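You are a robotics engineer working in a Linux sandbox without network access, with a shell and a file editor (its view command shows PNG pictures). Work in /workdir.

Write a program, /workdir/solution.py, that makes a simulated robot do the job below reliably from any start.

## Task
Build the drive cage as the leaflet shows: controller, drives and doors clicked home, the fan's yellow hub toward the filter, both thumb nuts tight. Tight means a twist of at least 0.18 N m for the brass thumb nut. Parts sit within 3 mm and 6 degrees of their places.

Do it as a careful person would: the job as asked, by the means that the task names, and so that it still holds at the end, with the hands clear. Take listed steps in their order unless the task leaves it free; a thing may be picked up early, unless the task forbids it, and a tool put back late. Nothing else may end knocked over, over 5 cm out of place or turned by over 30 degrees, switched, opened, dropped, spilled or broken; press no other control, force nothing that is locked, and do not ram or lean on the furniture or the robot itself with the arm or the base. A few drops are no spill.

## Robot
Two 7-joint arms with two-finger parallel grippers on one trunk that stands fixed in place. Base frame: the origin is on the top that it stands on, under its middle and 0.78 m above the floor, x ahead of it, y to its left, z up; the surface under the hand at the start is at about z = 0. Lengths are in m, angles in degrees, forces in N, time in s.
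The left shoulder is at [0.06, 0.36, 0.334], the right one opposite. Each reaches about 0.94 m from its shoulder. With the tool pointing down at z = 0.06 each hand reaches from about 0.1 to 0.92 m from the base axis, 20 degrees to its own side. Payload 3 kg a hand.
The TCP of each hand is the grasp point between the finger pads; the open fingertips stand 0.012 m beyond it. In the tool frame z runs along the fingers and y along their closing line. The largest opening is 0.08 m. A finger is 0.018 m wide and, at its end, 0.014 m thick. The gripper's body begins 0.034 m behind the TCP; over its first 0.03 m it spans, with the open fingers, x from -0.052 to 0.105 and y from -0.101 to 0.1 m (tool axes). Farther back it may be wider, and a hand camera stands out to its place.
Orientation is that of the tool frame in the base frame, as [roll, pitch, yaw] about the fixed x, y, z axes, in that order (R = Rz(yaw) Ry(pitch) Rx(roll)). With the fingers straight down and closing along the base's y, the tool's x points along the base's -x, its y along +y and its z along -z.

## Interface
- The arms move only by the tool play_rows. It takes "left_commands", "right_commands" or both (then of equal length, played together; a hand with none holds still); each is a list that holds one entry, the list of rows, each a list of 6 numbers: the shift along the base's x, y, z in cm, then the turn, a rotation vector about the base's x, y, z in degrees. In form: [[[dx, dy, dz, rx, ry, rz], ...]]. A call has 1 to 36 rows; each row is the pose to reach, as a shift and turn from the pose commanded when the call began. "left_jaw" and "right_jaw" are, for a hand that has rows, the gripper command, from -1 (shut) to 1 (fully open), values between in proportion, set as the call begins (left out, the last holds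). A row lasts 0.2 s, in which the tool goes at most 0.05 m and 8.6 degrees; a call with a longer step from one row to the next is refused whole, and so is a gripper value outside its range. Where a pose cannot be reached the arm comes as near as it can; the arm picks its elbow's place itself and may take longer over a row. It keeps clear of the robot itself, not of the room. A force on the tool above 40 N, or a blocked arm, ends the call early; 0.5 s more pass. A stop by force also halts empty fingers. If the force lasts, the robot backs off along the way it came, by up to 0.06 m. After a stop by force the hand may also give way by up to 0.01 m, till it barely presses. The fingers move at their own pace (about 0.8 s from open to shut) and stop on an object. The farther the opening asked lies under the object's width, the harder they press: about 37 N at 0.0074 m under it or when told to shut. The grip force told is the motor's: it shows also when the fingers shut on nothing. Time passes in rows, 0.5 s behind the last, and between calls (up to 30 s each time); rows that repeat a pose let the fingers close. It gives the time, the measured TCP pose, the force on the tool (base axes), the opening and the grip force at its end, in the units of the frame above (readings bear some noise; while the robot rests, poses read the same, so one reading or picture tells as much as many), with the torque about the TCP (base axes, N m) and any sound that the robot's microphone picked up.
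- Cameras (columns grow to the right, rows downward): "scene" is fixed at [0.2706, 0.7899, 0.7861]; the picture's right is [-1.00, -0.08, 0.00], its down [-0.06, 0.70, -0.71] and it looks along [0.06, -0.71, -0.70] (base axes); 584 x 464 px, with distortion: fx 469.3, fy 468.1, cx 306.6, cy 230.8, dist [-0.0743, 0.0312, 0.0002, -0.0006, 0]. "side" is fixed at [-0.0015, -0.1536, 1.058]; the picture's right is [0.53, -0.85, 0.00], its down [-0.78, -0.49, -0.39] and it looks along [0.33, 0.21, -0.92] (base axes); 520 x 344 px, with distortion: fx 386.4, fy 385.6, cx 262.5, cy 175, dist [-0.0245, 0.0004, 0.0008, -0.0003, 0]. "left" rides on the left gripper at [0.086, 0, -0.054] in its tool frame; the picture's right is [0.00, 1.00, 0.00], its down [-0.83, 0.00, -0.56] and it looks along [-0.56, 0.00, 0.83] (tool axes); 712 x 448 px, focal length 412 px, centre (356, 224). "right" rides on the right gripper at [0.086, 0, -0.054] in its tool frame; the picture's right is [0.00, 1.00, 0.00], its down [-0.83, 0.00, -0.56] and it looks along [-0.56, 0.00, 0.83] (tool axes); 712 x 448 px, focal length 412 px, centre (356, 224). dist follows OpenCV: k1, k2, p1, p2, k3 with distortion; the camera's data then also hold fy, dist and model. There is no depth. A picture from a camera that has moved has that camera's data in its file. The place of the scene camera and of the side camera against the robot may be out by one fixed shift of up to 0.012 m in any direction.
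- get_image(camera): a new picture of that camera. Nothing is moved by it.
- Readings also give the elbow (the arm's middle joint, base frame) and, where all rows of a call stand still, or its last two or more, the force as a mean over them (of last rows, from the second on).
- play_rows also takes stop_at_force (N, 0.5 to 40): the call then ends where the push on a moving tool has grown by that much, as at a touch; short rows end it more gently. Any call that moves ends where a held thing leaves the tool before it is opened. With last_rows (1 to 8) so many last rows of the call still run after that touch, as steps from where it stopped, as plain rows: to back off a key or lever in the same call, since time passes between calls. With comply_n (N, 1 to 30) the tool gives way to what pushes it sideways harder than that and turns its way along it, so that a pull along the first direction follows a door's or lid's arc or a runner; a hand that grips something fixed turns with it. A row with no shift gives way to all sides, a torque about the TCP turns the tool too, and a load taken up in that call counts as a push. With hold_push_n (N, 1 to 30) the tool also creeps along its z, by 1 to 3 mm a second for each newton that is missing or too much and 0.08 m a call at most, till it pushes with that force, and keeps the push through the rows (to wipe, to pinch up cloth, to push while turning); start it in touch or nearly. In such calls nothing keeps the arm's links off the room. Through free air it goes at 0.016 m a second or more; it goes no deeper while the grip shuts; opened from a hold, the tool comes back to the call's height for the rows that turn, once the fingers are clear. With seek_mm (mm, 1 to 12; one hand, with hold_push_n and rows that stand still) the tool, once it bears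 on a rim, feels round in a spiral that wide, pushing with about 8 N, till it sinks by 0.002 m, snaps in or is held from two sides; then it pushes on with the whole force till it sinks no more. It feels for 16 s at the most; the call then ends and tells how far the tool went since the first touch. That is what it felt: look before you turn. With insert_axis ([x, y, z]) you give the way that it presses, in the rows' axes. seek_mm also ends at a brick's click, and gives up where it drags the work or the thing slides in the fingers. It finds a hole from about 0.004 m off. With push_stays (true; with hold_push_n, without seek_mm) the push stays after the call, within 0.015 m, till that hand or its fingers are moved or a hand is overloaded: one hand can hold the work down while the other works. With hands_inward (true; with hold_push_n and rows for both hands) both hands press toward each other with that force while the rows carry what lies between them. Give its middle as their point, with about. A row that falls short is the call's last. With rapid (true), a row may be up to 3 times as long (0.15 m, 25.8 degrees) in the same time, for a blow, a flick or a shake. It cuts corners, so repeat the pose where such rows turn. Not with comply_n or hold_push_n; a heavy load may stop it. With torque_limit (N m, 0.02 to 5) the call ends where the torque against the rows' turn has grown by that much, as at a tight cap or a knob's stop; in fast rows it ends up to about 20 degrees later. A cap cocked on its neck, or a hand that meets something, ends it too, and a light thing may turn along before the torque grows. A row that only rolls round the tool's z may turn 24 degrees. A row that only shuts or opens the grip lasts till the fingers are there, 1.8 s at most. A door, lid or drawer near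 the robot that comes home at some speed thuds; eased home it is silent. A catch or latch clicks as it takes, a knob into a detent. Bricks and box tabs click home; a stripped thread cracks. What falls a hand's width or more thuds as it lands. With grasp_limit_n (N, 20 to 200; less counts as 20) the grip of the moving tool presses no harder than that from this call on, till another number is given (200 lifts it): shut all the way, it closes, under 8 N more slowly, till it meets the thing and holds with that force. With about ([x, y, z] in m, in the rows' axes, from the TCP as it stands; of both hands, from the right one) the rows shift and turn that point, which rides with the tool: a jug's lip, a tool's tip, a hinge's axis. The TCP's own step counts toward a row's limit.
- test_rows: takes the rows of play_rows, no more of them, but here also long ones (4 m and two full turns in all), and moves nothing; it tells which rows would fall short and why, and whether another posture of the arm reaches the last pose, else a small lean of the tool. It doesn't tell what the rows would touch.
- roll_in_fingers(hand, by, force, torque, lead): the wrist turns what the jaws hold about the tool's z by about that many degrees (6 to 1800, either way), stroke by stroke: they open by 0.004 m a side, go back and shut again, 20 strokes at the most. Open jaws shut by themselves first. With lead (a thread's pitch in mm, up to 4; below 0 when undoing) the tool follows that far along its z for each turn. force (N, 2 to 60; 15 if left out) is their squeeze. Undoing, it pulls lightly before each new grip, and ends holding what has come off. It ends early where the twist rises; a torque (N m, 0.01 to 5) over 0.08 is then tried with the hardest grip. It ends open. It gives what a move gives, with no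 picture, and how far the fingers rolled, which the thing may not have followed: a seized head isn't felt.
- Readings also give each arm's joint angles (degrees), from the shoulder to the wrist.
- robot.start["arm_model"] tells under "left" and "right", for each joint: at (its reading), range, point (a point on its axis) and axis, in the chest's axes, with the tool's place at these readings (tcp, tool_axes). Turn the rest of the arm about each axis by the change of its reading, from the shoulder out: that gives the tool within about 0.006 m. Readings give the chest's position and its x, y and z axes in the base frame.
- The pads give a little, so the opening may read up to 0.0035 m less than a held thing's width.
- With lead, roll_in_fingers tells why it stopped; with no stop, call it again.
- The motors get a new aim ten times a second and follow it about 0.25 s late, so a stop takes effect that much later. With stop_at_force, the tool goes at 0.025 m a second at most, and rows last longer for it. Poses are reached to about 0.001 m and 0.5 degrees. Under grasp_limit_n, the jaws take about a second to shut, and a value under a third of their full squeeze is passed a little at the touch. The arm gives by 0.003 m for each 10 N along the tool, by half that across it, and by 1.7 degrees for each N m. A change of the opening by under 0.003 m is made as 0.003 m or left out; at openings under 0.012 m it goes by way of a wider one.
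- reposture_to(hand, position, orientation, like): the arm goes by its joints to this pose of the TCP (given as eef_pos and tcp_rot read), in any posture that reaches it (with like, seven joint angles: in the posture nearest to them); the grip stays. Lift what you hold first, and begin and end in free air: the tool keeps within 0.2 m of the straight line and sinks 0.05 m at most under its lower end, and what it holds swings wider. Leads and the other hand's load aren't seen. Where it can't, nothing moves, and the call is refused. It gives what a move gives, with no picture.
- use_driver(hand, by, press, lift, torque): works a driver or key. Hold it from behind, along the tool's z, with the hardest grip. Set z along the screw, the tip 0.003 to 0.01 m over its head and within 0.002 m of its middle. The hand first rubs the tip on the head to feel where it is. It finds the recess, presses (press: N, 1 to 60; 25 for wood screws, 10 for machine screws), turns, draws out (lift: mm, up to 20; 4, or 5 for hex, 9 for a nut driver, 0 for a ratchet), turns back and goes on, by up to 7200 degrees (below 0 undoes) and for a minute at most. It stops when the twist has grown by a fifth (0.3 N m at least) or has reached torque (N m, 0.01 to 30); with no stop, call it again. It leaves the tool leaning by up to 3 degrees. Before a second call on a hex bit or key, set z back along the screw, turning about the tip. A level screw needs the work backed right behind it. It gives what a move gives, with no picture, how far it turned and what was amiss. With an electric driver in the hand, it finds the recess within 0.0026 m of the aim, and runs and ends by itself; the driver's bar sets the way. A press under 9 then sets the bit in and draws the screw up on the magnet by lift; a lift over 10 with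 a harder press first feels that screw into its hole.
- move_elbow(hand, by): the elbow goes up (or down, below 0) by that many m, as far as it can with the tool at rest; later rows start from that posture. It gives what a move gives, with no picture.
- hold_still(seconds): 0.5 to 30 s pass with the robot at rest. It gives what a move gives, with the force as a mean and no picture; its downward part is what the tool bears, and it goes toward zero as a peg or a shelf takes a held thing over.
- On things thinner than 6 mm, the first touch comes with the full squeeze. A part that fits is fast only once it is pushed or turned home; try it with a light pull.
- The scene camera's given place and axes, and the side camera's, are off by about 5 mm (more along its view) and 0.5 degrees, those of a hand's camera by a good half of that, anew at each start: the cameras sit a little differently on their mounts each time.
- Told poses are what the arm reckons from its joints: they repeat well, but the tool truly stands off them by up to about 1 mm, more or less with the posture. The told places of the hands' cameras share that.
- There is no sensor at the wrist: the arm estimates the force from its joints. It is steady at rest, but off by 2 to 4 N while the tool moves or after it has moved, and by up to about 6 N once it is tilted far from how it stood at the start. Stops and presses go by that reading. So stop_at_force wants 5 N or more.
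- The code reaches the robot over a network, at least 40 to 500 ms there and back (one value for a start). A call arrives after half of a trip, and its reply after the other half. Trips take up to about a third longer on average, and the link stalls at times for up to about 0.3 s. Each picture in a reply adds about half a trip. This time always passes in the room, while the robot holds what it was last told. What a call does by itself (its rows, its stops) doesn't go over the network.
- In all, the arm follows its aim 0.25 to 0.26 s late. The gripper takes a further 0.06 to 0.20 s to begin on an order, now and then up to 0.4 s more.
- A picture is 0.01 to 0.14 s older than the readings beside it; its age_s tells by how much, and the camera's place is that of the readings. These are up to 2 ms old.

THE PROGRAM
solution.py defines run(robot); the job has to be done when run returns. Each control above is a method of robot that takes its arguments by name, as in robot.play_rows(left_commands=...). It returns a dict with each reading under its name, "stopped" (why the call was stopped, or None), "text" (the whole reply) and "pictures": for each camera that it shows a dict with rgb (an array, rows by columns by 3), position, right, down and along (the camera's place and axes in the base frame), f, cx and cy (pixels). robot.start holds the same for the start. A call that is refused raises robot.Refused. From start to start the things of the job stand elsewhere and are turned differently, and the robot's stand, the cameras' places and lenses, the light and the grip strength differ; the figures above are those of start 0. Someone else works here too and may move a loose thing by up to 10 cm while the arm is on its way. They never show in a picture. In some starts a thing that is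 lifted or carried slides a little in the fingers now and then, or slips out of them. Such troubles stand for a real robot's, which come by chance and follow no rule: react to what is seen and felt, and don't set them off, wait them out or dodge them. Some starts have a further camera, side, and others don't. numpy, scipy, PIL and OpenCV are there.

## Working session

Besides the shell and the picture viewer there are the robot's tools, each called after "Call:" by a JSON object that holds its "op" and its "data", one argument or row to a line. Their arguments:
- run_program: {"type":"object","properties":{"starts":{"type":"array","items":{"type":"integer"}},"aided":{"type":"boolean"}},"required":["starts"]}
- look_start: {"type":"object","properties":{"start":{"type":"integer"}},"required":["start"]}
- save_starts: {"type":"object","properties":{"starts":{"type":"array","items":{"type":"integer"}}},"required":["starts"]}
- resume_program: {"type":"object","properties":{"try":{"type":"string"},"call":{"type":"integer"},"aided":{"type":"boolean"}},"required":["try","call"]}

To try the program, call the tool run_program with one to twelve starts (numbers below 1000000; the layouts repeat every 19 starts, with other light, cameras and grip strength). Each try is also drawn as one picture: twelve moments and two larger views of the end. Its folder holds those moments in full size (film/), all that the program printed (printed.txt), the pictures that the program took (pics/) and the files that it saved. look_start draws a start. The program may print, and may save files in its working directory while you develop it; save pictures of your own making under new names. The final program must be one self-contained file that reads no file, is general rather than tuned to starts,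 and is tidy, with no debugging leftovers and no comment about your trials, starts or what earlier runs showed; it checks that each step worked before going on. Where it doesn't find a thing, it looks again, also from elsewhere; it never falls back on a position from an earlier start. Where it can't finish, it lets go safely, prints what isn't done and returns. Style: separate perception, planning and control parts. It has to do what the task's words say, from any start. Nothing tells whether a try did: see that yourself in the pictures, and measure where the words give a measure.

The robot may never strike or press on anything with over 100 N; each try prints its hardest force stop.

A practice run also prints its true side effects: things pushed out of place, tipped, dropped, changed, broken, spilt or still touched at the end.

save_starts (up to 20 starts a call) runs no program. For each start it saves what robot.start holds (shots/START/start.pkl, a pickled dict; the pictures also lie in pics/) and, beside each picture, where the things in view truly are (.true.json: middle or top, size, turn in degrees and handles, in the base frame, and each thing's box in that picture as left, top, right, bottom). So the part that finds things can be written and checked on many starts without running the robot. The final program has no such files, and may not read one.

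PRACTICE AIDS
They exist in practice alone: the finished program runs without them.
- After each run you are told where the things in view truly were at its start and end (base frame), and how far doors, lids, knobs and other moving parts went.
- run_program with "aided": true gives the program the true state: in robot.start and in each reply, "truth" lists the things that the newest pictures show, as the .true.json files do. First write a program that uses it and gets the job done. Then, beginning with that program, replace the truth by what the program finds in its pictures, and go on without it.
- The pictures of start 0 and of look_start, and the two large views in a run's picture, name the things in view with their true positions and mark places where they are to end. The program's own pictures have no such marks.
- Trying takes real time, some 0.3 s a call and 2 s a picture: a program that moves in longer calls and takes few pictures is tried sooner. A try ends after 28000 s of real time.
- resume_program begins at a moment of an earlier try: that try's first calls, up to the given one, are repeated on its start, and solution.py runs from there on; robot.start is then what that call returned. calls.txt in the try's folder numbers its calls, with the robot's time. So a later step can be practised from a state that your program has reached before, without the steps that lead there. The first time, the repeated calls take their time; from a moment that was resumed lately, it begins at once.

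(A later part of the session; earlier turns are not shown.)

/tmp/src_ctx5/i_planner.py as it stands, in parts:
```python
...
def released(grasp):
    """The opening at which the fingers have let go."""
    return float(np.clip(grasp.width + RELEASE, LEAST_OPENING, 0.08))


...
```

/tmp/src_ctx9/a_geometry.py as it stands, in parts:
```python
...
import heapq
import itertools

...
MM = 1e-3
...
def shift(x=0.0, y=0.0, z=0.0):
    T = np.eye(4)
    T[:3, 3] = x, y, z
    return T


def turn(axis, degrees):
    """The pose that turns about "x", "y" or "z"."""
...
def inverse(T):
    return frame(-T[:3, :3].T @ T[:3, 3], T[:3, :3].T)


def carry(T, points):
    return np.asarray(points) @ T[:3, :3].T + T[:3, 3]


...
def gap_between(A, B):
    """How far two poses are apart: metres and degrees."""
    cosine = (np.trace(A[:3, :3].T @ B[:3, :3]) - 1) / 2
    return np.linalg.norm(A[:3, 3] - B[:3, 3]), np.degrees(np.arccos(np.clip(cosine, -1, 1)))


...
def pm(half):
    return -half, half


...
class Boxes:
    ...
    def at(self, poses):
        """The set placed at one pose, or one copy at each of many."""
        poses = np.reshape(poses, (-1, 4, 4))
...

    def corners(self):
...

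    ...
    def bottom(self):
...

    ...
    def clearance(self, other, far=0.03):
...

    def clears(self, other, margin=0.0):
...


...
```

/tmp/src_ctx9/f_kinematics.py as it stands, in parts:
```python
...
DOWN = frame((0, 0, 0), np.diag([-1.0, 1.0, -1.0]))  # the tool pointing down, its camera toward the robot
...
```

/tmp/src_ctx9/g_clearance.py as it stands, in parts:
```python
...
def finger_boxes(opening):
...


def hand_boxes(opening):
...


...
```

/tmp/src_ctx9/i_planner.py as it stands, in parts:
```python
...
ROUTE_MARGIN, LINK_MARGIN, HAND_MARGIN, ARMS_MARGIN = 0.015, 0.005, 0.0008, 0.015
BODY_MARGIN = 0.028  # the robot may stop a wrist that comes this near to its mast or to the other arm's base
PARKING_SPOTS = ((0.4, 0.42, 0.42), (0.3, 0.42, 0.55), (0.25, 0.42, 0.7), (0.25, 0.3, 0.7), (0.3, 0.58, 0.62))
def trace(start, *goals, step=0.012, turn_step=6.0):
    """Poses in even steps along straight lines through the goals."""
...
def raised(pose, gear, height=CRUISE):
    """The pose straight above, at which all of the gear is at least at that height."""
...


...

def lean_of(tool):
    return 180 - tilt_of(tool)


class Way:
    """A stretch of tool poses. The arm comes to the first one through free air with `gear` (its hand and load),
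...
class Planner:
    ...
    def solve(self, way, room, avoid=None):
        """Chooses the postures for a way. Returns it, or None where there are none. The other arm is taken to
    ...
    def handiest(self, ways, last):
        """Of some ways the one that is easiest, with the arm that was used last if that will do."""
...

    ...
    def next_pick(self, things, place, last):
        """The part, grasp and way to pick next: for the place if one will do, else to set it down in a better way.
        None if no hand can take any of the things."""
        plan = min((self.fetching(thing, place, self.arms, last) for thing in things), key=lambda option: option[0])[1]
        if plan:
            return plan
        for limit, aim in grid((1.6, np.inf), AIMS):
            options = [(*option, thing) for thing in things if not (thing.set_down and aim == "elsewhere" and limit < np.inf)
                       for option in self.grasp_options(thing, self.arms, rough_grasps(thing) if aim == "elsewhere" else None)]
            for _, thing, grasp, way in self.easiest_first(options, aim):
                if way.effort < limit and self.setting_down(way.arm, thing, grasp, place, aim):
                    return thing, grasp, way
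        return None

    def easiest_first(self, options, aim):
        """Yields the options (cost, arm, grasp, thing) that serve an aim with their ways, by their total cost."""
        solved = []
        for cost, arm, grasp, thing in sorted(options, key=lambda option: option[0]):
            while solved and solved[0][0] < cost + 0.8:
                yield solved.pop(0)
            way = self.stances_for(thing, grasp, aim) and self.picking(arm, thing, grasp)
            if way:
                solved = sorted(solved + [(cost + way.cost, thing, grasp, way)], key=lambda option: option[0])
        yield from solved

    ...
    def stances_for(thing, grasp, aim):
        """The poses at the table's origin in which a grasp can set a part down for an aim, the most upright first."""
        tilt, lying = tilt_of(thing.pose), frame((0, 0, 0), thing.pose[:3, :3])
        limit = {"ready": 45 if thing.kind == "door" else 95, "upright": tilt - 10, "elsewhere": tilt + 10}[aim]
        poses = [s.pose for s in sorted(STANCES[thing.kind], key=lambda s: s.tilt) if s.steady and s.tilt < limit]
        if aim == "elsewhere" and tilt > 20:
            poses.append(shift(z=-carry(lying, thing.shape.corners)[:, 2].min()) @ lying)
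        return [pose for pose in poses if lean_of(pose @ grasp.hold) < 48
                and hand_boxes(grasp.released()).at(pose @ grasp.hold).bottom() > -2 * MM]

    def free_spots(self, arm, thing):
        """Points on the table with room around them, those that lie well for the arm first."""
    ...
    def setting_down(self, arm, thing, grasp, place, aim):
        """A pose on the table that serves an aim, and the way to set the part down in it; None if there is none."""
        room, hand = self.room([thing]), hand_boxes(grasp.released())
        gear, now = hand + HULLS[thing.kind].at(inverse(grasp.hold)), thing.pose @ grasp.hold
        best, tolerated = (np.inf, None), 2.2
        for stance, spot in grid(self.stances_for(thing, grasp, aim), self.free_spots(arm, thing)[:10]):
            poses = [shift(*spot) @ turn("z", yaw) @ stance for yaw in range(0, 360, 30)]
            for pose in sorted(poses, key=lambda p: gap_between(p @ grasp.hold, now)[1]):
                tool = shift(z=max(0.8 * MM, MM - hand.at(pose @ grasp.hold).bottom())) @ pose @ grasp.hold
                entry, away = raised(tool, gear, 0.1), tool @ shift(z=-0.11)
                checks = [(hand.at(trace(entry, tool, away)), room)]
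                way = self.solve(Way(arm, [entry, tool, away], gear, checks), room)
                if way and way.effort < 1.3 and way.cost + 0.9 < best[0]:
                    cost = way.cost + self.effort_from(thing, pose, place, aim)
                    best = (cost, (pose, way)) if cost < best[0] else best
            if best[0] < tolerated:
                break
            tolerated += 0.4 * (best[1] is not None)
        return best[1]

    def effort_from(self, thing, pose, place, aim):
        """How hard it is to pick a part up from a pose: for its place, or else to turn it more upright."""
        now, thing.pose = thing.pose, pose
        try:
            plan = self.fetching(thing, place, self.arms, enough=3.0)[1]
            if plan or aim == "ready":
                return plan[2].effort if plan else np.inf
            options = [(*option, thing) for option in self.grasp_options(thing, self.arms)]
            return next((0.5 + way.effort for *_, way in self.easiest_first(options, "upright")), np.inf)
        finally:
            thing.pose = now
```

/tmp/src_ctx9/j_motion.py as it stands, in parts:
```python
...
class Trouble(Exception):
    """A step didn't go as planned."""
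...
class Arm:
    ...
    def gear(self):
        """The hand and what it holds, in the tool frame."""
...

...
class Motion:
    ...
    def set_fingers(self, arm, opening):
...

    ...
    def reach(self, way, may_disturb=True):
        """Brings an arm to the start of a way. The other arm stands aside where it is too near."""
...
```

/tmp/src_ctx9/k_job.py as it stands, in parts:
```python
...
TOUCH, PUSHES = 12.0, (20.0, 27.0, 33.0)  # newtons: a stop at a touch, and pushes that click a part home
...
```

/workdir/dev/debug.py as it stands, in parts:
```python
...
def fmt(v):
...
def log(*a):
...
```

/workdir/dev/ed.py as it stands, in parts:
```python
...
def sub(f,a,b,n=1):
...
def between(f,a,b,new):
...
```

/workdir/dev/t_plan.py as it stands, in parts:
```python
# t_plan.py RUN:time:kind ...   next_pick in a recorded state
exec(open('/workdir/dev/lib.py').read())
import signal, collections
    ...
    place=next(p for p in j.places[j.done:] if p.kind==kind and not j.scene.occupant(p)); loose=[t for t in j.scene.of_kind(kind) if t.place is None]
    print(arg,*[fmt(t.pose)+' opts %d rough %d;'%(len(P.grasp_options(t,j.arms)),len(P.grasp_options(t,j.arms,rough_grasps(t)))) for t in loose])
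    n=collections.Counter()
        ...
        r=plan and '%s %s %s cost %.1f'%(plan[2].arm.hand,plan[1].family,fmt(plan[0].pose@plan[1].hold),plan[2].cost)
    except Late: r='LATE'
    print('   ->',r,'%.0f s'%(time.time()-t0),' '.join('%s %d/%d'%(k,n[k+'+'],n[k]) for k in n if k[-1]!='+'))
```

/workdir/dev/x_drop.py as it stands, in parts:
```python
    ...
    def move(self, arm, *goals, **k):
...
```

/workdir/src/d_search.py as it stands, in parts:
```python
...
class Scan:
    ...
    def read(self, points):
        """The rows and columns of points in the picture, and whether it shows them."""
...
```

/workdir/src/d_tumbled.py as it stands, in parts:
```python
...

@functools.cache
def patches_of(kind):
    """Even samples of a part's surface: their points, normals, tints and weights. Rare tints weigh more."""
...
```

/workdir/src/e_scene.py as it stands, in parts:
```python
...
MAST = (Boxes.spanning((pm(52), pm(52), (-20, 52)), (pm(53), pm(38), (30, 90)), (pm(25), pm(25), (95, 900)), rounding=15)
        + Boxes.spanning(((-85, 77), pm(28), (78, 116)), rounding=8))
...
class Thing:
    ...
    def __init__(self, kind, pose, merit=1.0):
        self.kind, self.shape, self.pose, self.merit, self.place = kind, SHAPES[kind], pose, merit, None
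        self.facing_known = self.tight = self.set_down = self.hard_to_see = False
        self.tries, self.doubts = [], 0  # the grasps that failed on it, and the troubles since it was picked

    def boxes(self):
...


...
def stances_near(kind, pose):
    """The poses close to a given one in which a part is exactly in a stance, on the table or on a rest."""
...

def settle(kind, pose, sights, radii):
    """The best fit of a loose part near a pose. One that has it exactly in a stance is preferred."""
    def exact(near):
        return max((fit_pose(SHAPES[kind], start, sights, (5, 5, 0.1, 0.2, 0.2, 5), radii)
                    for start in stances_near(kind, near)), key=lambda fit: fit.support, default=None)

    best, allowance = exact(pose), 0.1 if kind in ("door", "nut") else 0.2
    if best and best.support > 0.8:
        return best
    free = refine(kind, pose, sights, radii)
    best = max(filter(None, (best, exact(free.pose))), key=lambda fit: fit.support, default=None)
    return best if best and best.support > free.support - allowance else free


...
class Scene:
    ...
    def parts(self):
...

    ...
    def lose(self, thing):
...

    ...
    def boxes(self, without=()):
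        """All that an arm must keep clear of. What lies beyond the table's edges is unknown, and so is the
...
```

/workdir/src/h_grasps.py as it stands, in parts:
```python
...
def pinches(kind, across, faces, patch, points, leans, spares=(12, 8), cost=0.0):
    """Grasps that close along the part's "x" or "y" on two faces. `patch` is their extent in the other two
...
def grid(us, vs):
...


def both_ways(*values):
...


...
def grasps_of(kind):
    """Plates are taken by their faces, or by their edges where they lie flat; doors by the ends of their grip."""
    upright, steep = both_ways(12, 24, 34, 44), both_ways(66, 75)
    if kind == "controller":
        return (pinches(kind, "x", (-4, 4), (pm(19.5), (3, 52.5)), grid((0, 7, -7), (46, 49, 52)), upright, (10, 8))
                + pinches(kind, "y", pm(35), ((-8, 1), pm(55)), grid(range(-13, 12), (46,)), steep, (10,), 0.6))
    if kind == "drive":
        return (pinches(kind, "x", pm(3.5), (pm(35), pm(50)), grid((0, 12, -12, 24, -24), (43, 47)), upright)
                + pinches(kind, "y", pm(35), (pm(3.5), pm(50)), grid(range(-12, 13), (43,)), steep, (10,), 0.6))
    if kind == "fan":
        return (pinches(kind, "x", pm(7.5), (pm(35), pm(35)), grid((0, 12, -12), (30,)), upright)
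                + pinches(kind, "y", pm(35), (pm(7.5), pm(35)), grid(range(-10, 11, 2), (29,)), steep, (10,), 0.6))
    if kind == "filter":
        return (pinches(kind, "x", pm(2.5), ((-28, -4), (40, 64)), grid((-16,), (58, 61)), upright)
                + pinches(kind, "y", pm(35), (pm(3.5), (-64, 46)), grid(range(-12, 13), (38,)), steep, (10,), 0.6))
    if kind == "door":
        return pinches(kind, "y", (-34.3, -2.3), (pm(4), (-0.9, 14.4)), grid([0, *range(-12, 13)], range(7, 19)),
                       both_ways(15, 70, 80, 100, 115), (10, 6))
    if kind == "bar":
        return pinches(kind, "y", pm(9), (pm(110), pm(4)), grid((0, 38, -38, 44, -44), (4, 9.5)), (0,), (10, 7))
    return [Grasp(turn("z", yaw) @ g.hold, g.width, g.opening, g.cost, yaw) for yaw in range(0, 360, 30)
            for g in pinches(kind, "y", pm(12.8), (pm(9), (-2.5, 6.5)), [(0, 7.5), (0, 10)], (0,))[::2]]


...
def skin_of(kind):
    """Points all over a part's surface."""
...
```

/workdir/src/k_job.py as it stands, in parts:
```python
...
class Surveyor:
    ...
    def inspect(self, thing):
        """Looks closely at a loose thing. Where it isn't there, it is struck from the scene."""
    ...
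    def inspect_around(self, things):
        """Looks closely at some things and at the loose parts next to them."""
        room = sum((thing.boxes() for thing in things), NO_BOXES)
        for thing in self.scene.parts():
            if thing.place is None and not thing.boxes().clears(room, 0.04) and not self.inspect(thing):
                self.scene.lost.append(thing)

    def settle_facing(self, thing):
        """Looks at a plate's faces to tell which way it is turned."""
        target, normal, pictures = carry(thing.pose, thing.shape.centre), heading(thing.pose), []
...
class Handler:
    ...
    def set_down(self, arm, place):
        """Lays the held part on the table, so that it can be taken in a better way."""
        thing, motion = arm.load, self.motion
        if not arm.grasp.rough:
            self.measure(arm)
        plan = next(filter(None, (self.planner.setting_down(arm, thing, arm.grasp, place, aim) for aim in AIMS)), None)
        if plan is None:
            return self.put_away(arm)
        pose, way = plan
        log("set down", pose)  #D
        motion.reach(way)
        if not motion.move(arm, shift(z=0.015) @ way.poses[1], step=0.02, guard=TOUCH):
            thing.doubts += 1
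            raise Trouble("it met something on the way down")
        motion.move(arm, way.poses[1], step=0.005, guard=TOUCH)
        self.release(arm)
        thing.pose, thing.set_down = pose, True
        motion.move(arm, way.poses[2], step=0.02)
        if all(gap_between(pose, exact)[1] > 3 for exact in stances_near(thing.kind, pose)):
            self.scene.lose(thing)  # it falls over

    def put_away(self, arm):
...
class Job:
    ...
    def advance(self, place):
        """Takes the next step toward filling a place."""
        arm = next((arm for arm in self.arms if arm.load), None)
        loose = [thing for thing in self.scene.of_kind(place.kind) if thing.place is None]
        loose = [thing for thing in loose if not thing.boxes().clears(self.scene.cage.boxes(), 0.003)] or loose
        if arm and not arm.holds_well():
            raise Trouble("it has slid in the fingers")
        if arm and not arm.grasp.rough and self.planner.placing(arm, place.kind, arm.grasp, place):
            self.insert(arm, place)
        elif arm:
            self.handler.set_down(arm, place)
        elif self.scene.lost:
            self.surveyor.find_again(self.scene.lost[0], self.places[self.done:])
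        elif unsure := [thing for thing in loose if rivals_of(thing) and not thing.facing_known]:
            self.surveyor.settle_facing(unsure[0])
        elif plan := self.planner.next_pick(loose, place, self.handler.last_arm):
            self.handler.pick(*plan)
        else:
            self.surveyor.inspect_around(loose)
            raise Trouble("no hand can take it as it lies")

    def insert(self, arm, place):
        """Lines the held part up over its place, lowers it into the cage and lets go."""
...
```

```bash
cd /workdir && cat > /tmp/e.py <<'EOF'
import sys; sys.path.insert(0,'/workdir/dev')
from ed import *
between('h_grasps','@functools.cache\ndef grasps_of','    if kind == "door":','''def edge_pinches(kind, thickness, length, height):
    """Grasps on the side edges of a plate: from its top end, and from over a face for where it lies flat."""
    middle, patch = np.mean(thickness), (thickness, length)
    return (pinches(kind, "y", pm(35), patch, [(middle, height)], both_ways(22, 45), (10,), 0.8)
            + pinches(kind, "y", pm(35), patch, grid(middle + np.array(both_ways(*np.arange(0.7, 15, 0.7))), [height]),
                      both_ways(66, 75)[1:], (10,), 0.6))


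@functools.cache
def grasps_of(kind):
    """Plates are taken by their faces, or else by their edges; doors by the ends of their grip."""
    upright = both_ways(12, 24, 34, 44)
    if kind == "controller":
        return (pinches(kind, "x", (-4, 4), (pm(19.5), (3, 52.5)), grid((0, 7, -7), (46, 49, 52)), upright, (10, 8))
                + edge_pinches(kind, (-8, 1), pm(55), 46))
    if kind == "drive":
        return (pinches(kind, "x", pm(3.5), (pm(35), pm(50)), grid((0, 12, -12, 24, -24), (43, 47)), upright)
                + edge_pinches(kind, pm(3.5), pm(50), 43))
    if kind == "fan":
        return (pinches(kind, "x", pm(7.5), (pm(35), pm(35)), grid((0, 12, -12), (30,)), upright)
                + edge_pinches(kind, pm(7.5), pm(35), 29))
    if kind == "filter":
        return (pinches(kind, "x", pm(2.5), ((-28, -4), (40, 64)), grid((-16,), (58, 61)), upright)
                + edge_pinches(kind, pm(3.5), (-64, 46), 38))
''')
sub('i_planner','''BODY_MARGIN =''','''DRAG = 0.045  # how far a part that no hand can take is dragged at a time
PATIENCE = 10.0  # seconds of computing after which a search for ways makes do with what it has
BODY_MARGIN =''')
sub('i_planner','''def lean_of(tool):''','''def patiently(options, seconds=PATIENCE):
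    """Yields options until so much time has been spent on them."""
    end = time.process_time() + seconds
    return itertools.takewhile(lambda _: time.process_time() < end, options)


def lean_of(tool):''')
sub('i_planner','''            for _, thing, grasp, way in self.easiest_first(options, aim):
                if way.effort''','''            for _, thing, grasp, way in patiently(self.easiest_first(options, aim), 2 * PATIENCE):
                if way.effort''')
sub('i_planner','''        for cost, arm, grasp, thing in sorted(options, key=lambda option: option[0]):
            while''','''        for cost, arm, grasp, thing in patiently(sorted(options, key=lambda option: option[0]), 2 * PATIENCE):
            while''')
sub('i_planner','''        return [pose for pose in poses if lean_of(pose @ grasp.hold) < 48
                and hand_boxes(grasp.released()).at(pose @ grasp.hold).bottom() > -2 * MM]
''','''        fall = 15 * MM if aim == "elsewhere" and thing.kind != "door" else 2 * MM  # where the fingers reach under it
        return [pose for pose in poses if lean_of(pose @ grasp.hold) < 48
                and hand_boxes(grasp.released()).at(pose @ grasp.hold).bottom() > -fall]
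''')
between('i_planner','        best, tolerated = (np.inf, None), 2.2','    def effort_from','''        best, tolerated, end = (np.inf, None), 2.2, time.process_time() + PATIENCE
        for stance, spot in grid(self.stances_for(thing, grasp, aim), self.free_spots(arm, thing)[:10]):
            poses = [shift(*spot) @ turn("z", yaw) @ stance for yaw in range(0, 360, 30)]
            for pose in sorted(poses, key=lambda p: gap_between(p @ grasp.hold, now)[1]):
                tool = shift(z=max(0.8 * MM, MM - hand.at(pose @ grasp.hold).bottom())) @ pose @ grasp.hold
                entry, away = raised(tool, gear, 0.1), tool @ shift(z=-0.11)
                checks = [(hand.at(trace(entry, tool, away)), room)]
                way = time.process_time() < end and self.solve(Way(arm, [entry, tool, away], gear, checks), room)
                if way and way.effort < 1.3 and way.cost + 0.9 < best[0]:
                    effort = self.effort_from(thing, pose, place, aim) if stays(thing.kind, pose) else 1.0
                    cost = way.cost + (min(effort, 2.5) if aim == "elsewhere" else effort)
                    best = (cost, (pose, way)) if cost < best[0] else best
            if best[0] < tolerated:
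                break
            tolerated += 0.4 * (best[1] is not None)
        return best[1]

''')
s=open('/workdir/src/i_planner.py').read()+'''
    def drag_shifts(self, thing):
        """Shifts over the table that run a part into nothing, those that leave the most room around it first."""
        others = sum((t.boxes() for t in self.scene.things if t is not thing), MAST + self.arms[0].body.base + self.arms[1].body.base)
        hull, (low, high) = thing.boxes(), np.transpose(self.scene.extent)
        now, down, shifts = min(hull.clearance(others), 0.0), shift(z=MM - hull.bottom()), []
        for yaw in range(0, 360, 20):
            step = shift(*turn("z", yaw)[:3, 0] * DRAG)
            end = carry(step @ thing.pose, thing.shape.centre)[:2]
            if hull.at(trace(np.eye(4), step)).clears(others, now - MM) and np.all((end > low + 0.08) & (end < high - 0.08)):
                shifts.append((hull.at(down @ step).clearance(others, far=0.1) + 0.05 * min(np.linalg.norm(end), 0.45), step))
        return [step for _, step in sorted(shifts, key=lambda option: -option[0])]

    def dragging(self, thing):
        """The way of shut fingertips onto a part and along with it into more room: above it, on it, and moved."""
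        hand, room, skin = hand_boxes(0.0), self.room([thing]), carry(thing.pose, skin_of(thing.kind))
        middle, long = carry(thing.pose, thing.shape.centre), thing.pose[:3, np.ptp(thing.shape.corners, axis=0).argmax()]
        for step, along, lean in patiently(itertools.product(self.drag_shifts(thing)[:6], both_ways(0.5), both_ways(25, 45)),
                                           3 * PATIENCE):
            point = middle + along * thing.shape.radius * long
            top = skin[np.linalg.norm(skin[:, :2] - point[:2], axis=1) < 0.012, 2].max(initial=0.0)
            ways = []
            for arm, yaw in grid(self.arms, range(0, 360, 30)):
                tool = turn("z", yaw) @ turn("y", lean) @ DOWN
                tips = finger_boxes(0.0).at(tool).corners().reshape(-1, 3)
                touch = shift(*[*point[:2], top] - tips[tips[:, 2] < tips[:, 2].min() + MM].mean(0)) @ tool
                poses = [raised(touch, hand), touch, step @ touch, raised(step @ touch, hand)]
                ways.append(Way(arm, poses, hand, [(hand.at(trace(*poses)), room)]))
            if way := self.handiest(ways, None):
                return way
        return None
'''
open('/workdir/src/i_planner.py','w').write(s)
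sub('e_scene','''def settle(kind, pose, sights, radii):''','''def stays(kind, pose):
    """Whether a part that is let go in a pose keeps it."""
    return any(gap_between(pose, exact)[1] < 3 for exact in stances_near(kind, pose))


def settle(kind, pose, sights, radii):''')
sub('k_job','''        if all(gap_between(pose, exact)[1] > 3 for exact in stances_near(thing.kind, pose)):
            self.scene.lose(thing)  # it falls over
''','''        if not stays(thing.kind, pose):
            self.scene.lose(thing)

    def drag(self, thing, way):
        """Presses on a part with the shut fingertips and draws it over the table."""
        arm, motion, (_, touch, moved, _) = way.arm, self.motion, way.poses
        log("drag", thing.kind, arm.hand, touch, moved)  #D
        motion.set_fingers(arm, 0.0)
        motion.reach(way)
        self.scene.lose(thing)
        if (motion.move(arm, shift(z=0.012) @ touch, step=0.015, guard=TOUCH)
                and not motion.move(arm, shift(z=-0.008) @ touch, step=0.002, guard=TOUCH)):
            start = arm.tool
            motion.move(arm, shift(z=-2.5 * MM) @ arm.aim)
            motion.move(arm, moved @ inverse(touch) @ arm.aim, step=0.004, guard=PUSHES[0])
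            log(" dragged", arm.tool, arm.force)  #D
            thing.pose = shift(*(arm.tool - start)[:2, 3]) @ thing.pose
        motion.move(arm, raised(arm.aim, arm.gear()), step=0.02)
''')
sub('k_job','''        else:
            self.surveyor.inspect_around(loose)
            raise Trouble("no hand can take it as it lies")
''','''        elif plan := next(((t, way) for t in loose if t.inspected and (way := self.planner.dragging(t))), None):
            self.handler.drag(*plan)
        else:
            self.surveyor.inspect_around(loose)
            raise Trouble("no hand can take it as it lies")
''')
sub('k_job','''        for thing in self.scene.parts():
            if thing.place is None and not thing.boxes().clears(room, 0.04) and not self.inspect(thing):
                self.scene.lost.append(thing)
''','''        for thing in self.scene.parts():
            if thing.place is None and not thing.boxes().clears(room, 0.04):
                thing.inspected = True
                if not self.inspect(thing):
                    self.scene.lost.append(thing)
''')
sub('e_scene','self.set_down = self.hard_to_see = False','self.set_down = self.hard_to_see = self.inspected = False')
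sub('/workdir/dev/t_plan.py',"    except Late:","        if not plan: w=P.dragging(loose[0]); r='DRAG %s %s -> %s'%(w.arm.hand,fmt(w.poses[1]),fmt(w.poses[2])) if w else 'no drag'\n    except Late:")
EOF
python3 /tmp/e.py; head -22 src/a_geometry.py | grep import; grep -q "^import time" src/a_geometry.py || sed -i 's/^import itertools$/import itertools\nimport time/' src/a_geometry.py
export OMP_NUM_THREADS=1 TO=200; (python3 dev/t_plan.py 037_start14:1702:filter 037_start14:2185:bar 037_start14:1300:drive 037_start18:1074:drive > /tmp/o1 2>&1 &  python3 dev/t_plan.py 037_start17:1094:fan 037_start16:2422:fan > /tmp/o2 2>&1; wait); cat /tmp/o1 /tmp/o2 | cut -c1-220;  W=170 dev/lg.sh 037_start18 560 615 | sed -E 's/np.int64//g' | cut -c1-150 | grep -v "  tumbled"
```

```text
import copy
import functools
import heapq
import itertools
import cv2
import numpy as np
from scipy import ndimage
from scipy.spatial import ConvexHull
from scipy.spatial.transform import Rotation
037_start14:1702:filter <448.6 256.8 2.6|-87.8 89.8 1.0> opts 0 rough 0;
   -> DRAG left <448.6 256.9 17.4|180.0 0.0 -150.0> -> <440.8 301.2 17.4|180.0 0.0 -150.0> 3 s solve 24/24
037_start14:2185:bar <388.2 -261.6 4.1|-0.0 0.2 101.6> opts 0 rough 4;
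   -> DRAG right <388.2 -261.6 20.3|180.0 0.0 -150.0> -> <433.2 -261.6 20.3|180.0 0.0 -150.0> 5 s solve 32/32 picking 8/8 setting_down 0/8
037_start14:1300:drive <210.0 307.5 20.4|93.1 -60.7 -172.4> opts 0 rough 178;
   -> right ('rough', (0, 'level'), -10, 5) <232.5 311.6 43.8|180.0 10.0 -74.8> cost 0.8 11 s solve 14/336 picking 7/85 setting_down 1/1
037_start18:1074:drive <303.4 242.4 3.6|-166.7 90.0 141.5> opts 0 rough 0;
   -> DRAG right <303.4 242.4 19.3|-180.0 0.0 -120.0> -> <258.4 242.4 19.3|-180.0 0.0 -120.0> 3 s solve 2/24
037_start17:1094:fan <309.6 -347.5 43.0|-0.0 0.0 -81.8> opts 102 rough 430;
   -> right ('rough', (0, 'level'), 34, 0) <309.6 -347.5 70.0|180.0 -34.0 -171.8> cost 0.7 38 s placing 0/8922 solve 94/517 picking 16/120 effort_from 0/75 setting_down 1/3
037_start16:2422:fan <329.9 -314.5 25.3|171.4 -85.9 97.2> opts 0 rough 156;
   -> right ('rough', (0, 'level'), 20, 0) <324.0 -314.1 38.2|180.0 -20.0 178.5> cost 0.6 2 s solve 26/83 picking 11/25 placing 4/20 effort_from 1/5 setting_down 1/1
[560 463] TROUBLE DROPPED
[560 463] === fill drive -26.00
[568 469] facing drive [((367), (6))]
[568 469] found drive 0.57 <303.3 242.7 3.5|-0.6 89.7 -52.3>
[568 469] track drive 0.96 502 <-0.0 -0.0 0.0|0.0 0.3 0.0>
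[568 469]       truth drive err [ 0.3  0.6 -0.5] yaw 156.0 tilt 90
[575 471] facing drive [((289), (11))]
[575 471] pick drive left <399.3 256.9 65.8|-0.1 -1.5 -53.1> hold <-6.0 0.0 43.0|180.0 0.0 180.0> 0.08
[582 473] track drive 0.91 52 <-2.3 0.3 -7.8|0.1 1.5 -0.2>
[582 473]       truth drive err [ 4.2 -5.3 -0. ] yaw -53.0 tilt 0
[585 476] track drive 0.60 65 <0.0 -0.0 -0.0|-0.0 0.0 -0.0>
[585 476]       truth drive err [ 4.2 -5.3 -0. ] yaw -53.0 tilt 0
[592 478]  grip 69.80 70.00 [ 0.2 -0.6  0.3]
[599 481]  observer <339.6 -115.9 326.0|179.8 20.6 -90.1>
[599 483]  held 0.71 426 <12.0 -0.0 8.1|0.2 -13.6 0.3>
[599 483]       truth drive err [-0.1  1.5  0. ] yaw -89.0 tilt 12
[604 487]  held 0.68 368 <0.4 0.1 -0.2|0.1 0.9 0.4>
[604 487]       truth drive err [0.7 1.4 0.4] yaw -90.0 tilt 1
[604 487]  miss 1.76 <0.7 -0.0 -0.3|0.0 0.8 0.6>
[607 488]    ! play_rows stopped in row 4 (left hand): FORCE (line)  [ 0.5 -0.4 -1.4] [-0.1 -0.6 -0.2]
[607 488]  lowered 109.90 36.00 0.00 [ 0.5 -0.4 -1.4]
[609 489]    ! play_rows stopped in row 3 (left hand): FORCE (line)  [ 0.2 -0.3 -1.3] [ 0.  -0.6 -0.1]
[609 489]  lowered 109.30 36.00 -1.00 [ 0.2 -0.3 -1.3]
[611 490]    ! play_rows stopped in row 3 (left hand): FORCE (line)  [ 0.3 -2.8 -1.9] [ 0.  -0.6  0. ]
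[611 490]  lowered 108.50 36.00 1.00 [ 0.3 -2.8 -1.9]
[614 491]    ! play_rows stopped in row 8 (left hand): FORCE (line)  [-0.3 -0.4  0.9] [ 0.  -0.4 -0.6]
[614 491]  lowered 84.42 36.00 0.00 [-0.3 -0.4  0.9]
[614 491] TROUBLE it caught on the way in
[614 491] === fill drive -26.00
```

```bash
cd /workdir; ls; wc -l src/*.py; ls runs | tail -5; head -30 src/a_geometry.py
```

```text
dev
pics
runs
shots
solution.py
src
start0
v
   277 src/a_geometry.py
   109 src/b_shapes.py
   226 src/c_edges.py
   223 src/d_search.py
   132 src/d_tumbled.py
   213 src/e_scene.py
   164 src/e_view.py
   108 src/f_kinematics.py
    64 src/g_clearance.py
   165 src/h_grasps.py
   458 src/i_planner.py
   242 src/j_motion.py
   530 src/k_job.py
  2911 total
037_start14
037_start15
037_start16
037_start17
037_start18
"""Builds the drive cage: controller, drives, fan, filter, doors, lock bar and thumb nuts.

The file has four parts: geometry and the shapes of the parts, perception (the hand cameras and
model fitting), planning (kinematics, clearance, grasps) and control (motions and the job itself).
Lengths are in metres and angles in degrees, except that shapes are written in millimetres.
"""
import copy
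import functools
import heapq
import itertools
import time

import cv2
import numpy as np
from scipy import ndimage
from scipy.spatial import ConvexHull
from scipy.spatial.transform import Rotation

MM = 1e-3
HANDS = ("left", "right")


# ======================================================================================
# Geometry
# ======================================================================================

def unit(v):
    v = np.asarray(v, float)
    return v / np.maximum(np.linalg.norm(v, axis=-1, keepdims=True), 1e-12)
```

```bash
cd /workdir; cat src/h_grasps.py
```

```text
# --- Grasps.

class Grasp:
    """How the tool holds a part: its pose in the part's frame, the width between the pads, and the opening
    that the fingers come with. Of the grasps in one family only the best that fits is tried."""

    def __init__(self, hold, width, opening, cost=0.0, family=None, skew=None):
        self.hold, self.width, self.opening, self.cost, self.family = hold, width, opening, cost, family
        self.rough, self.skew = skew is not None, skew or 0.0  # the closing fingers swivel the part by `skew`

    def fits(self, gap):
        """Whether the fingers read as if they held the part this way."""
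        if self.rough:
            return 0.0015 < gap < self.opening - 0.003
        return max(0.0015, self.width - 0.0038) < gap < self.width + 0.002

    def released(self):
        """The opening at which the fingers have let go."""
        return self.opening if self.rough else float(np.clip(self.width + RELEASE, LEAST_OPENING, 0.08))


RELEASE, LEAST_OPENING = 0.007, 0.0125
PAD = np.array(list(itertools.product(np.linspace(-8, 8, 7), [0], np.linspace(-6, 10.5, 12)))) * MM


def pinches(kind, across, faces, patch, points, leans, spares=(12, 8), cost=0.0):
    """Grasps that close along the part's "x" or "y" on two faces. `patch` is their extent in the other two
    axes, where the TCP lies at one of `points`; all in mm. The tool leans about the closing line."""
    axis, width, grasps = "xy".index(across), np.ptp(faces) * MM, []
    upright = turn("z", 90 - 90 * axis) @ DOWN
    for (u, v), lean, flip in itertools.product(points, leans, (0, 180)):
        hold = shift(*np.insert([u, v], axis, np.mean(faces)) * MM) @ turn(across, lean) @ upright @ turn("z", flip)
        pad = np.delete(carry(hold, PAD), axis, 1) / MM
        touching = np.all((pad >= np.min(patch, 1)) & (pad <= np.max(patch, 1)), 1).mean()
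        if touching >= 0.14:
            grasps += [Grasp(hold, width, min(0.08, width + spare * MM),
                             cost + (1 - touching) + abs(u - points[0][0]) / 100 + 0.15 * rank,
                             (across, faces, lean, flip, round(u / 20))) for rank, spare in enumerate(spares)]
    return [g for g, room in zip(grasps, hand_room(grasps, np.eye(4), HULLS[kind])) if room > 0.8 * MM]


def hand_room(grasps, pose, room):
    """For each grasp of a part at `pose`, the gap between the open hand and the room."""
    gaps, openings = np.zeros(len(grasps)), np.round([g.opening for g in grasps], 4)
    for opening in np.unique(openings):
        same = np.flatnonzero(openings == opening)
        tools = pose @ np.array([grasps[i].hold for i in same])
        gaps[same] = hand_boxes(opening).at(tools).clearances(room, far=0.004).reshape(len(same), -1).min(1)
    return gaps


def grid(us, vs):
    return list(itertools.product(us, vs))


def both_ways(*values):
    return (0, *(sign * value for value in values for sign in (1, -1)))


def edge_pinches(kind, thickness, length, height):
    """Grasps on the side edges of a plate: from its top end, and from over a face for where it lies flat."""
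    middle, patch = np.mean(thickness), (thickness, length)
    return (pinches(kind, "y", pm(35), patch, [(middle, height)], both_ways(22, 45), (10,), 0.8)
            + pinches(kind, "y", pm(35), patch, grid(middle + np.array(both_ways(*np.arange(0.7, 15, 0.7))), [height]),
                      both_ways(66, 75)[1:], (10,), 0.6))


@functools.cache
def grasps_of(kind):
    """Plates are taken by their faces, or else by their edges; doors by the ends of their grip."""
    upright = both_ways(12, 24, 34, 44)
    if kind == "controller":
        return (pinches(kind, "x", (-4, 4), (pm(19.5), (3, 52.5)), grid((0, 7, -7), (46, 49, 52)), upright, (10, 8))
                + edge_pinches(kind, (-8, 1), pm(55), 46))
    if kind == "drive":
        return (pinches(kind, "x", pm(3.5), (pm(35), pm(50)), grid((0, 12, -12, 24, -24), (43, 47)), upright)
                + edge_pinches(kind, pm(3.5), pm(50), 43))
    if kind == "fan":
        return (pinches(kind, "x", pm(7.5), (pm(35), pm(35)), grid((0, 12, -12), (30,)), upright)
                + edge_pinches(kind, pm(7.5), pm(35), 29))
    if kind == "filter":
        return (pinches(kind, "x", pm(2.5), ((-28, -4), (40, 64)), grid((-16,), (58, 61)), upright)
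                + edge_pinches(kind, pm(3.5), (-64, 46), 38))
    if kind == "door":
        return pinches(kind, "y", (-34.3, -2.3), (pm(4), (-0.9, 14.4)), grid([0, *range(-12, 13)], range(7, 19)),
                       both_ways(15, 70, 80, 100, 115), (10, 6))
    if kind == "bar":
        return pinches(kind, "y", pm(9), (pm(110), pm(4)), grid((0, 38, -38, 44, -44), (4, 9.5)), (0,), (10, 7))
    return [Grasp(turn("z", yaw) @ g.hold, g.width, g.opening, g.cost, yaw) for yaw in range(0, 360, 30)
            for g in pinches(kind, "y", pm(12.8), (pm(9), (-2.5, 6.5)), [(0, 7.5), (0, 10)], (0,))[::2]]


@functools.cache
def skin_of(kind):
    """Points all over a part's surface."""
    shape, random, points = SHAPES[kind], np.random.default_rng(0), [SHAPES[kind].points]
    for eye in itertools.product((-1, 1), repeat=3):
        aims = random.uniform(shape.corners.min(0), shape.corners.max(0), (1500, 3))
        depth = shape.cast(np.array(eye, float), unit(aims - eye))[0]
        points.append((eye + unit(aims - eye) * depth[:, None])[np.isfinite(depth)])
    return np.vstack(points)


def between_pads(points):
    """Those points of the tool's frame that the pads would close on."""
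    return points[np.all((points[:, ::2] >= PAD.min(0)[::2]) & (points[:, ::2] <= PAD.max(0)[::2]), 1)]


def pinched(kind, pose):
    """The middle of what lies between the pads, for a part's pose in the tool frame."""
    between = between_pads(carry(pose, skin_of(kind)))
    return (between.min(0) + between.max(0)) / 2 if len(between) else np.zeros(3)


def closing_frames(thing):
    """Yields upright frames at a part's middle whose y is a line along which fingers may close on it, each with a
    name. Where the part lies aslant, they also come tilted so that y is one of its own axes."""
    extents = np.ptp(thing.shape.corners, axis=0) * np.linalg.norm(thing.pose[:2, :3], axis=0)
    long = thing.pose[:2, np.argmax(extents * [1.1, 1, 1])]
    for yaw in range(0, 360, 30 if thing.kind == "nut" else 90):
        level = shift(*carry(thing.pose, thing.shape.centre)) @ turn("z", yaw + np.degrees(np.arctan2(long[1], long[0])))
        yield (yaw, "level"), level
        along = level[:3, 1] @ thing.pose[:3, :3]
        own = thing.pose[:3, np.abs(along).argmax()] * np.sign(along[np.abs(along).argmax()])
        if thing.kind != "nut" and np.abs(along).max() < 0.995:
            ahead = unit(np.cross(own, [0, 0, 1]))
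            yield (yaw, "tilted"), frame(level[:3, 3], np.c_[ahead, own, np.cross(ahead, own)])


def rough_grasps(thing, family=None):
    """Grasps from above on whatever edges a part offers as it lies: good enough to move it to a better spot."""
    skin, grasps = carry(thing.pose, skin_of(thing.kind)), []
    for (name, base), lean, along in itertools.product(closing_frames(thing), both_ways(10, 20, 34, 46),
                                                       both_ways(0.12, 0.3, 0.5, 0.7)):
        if family and family[1:3] != (name, lean):
            continue
        local = carry(inverse(base), skin) - [along * thing.shape.radius, 0, 0]
        top = local[np.abs(local[:, 0]) < 8 * MM, 2].max(initial=0.0)
        for depth in (8, 2, -3, -6):
            tool = base @ shift(along * thing.shape.radius, 0, top - depth * MM) @ turn("y", lean) @ DOWN
            cost = 2 + abs(along) / 2 + (tool[2, 3] - skin[:, 2].min()) * 10
            grasps += closings(thing, tool, carry(inverse(tool), skin), cost, ("rough", name, lean))
    return [g for g, room in zip(grasps, hand_room(grasps, np.eye(4), HULLS[thing.kind])) if room > -MM]


def closings(thing, tool, skin, cost, family):
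    """The ways for the fingers to close on what a tool pose has between its pads: square on, or so that they
    swivel it. `skin` is in the tool's frame."""
    between, grasps = between_pads(skin), []
    if len(between) < 15 or not 3 * MM < np.ptp(between[:, 1]) < 0.072:
        return grasps
    low, high = between[:, 1].min(), between[:, 1].max()
    first, second = (between[np.abs(between[:, 1] - face) < 0.6 * MM][:, ::2] for face in (low, high))
    askew = np.linalg.norm(first[:, None] - second, axis=2).min() / (high - low)
    cost += askew + np.abs(np.r_[first, second][:, 0].mean()) * 50
    for skew, spare in grid(both_ways(5, 12, 20, 30), (14, 9)):
        slant = abs(np.tan(np.radians(skew)))
        opening = (high - low) * np.hypot(1, slant) + (spare + 18 * slant) * MM
        if askew < 0.45 and slant * (high - low) < 0.011 and opening < 0.084:
            hold = inverse(thing.pose) @ swivelled(tool @ shift(y=(low + high) / 2), skew)
            grasps.append(Grasp(hold, high - low, min(0.08, round(opening, 3)), cost + slant + 2 / spare,
                                (*family, skew), skew))
    return grasps
```

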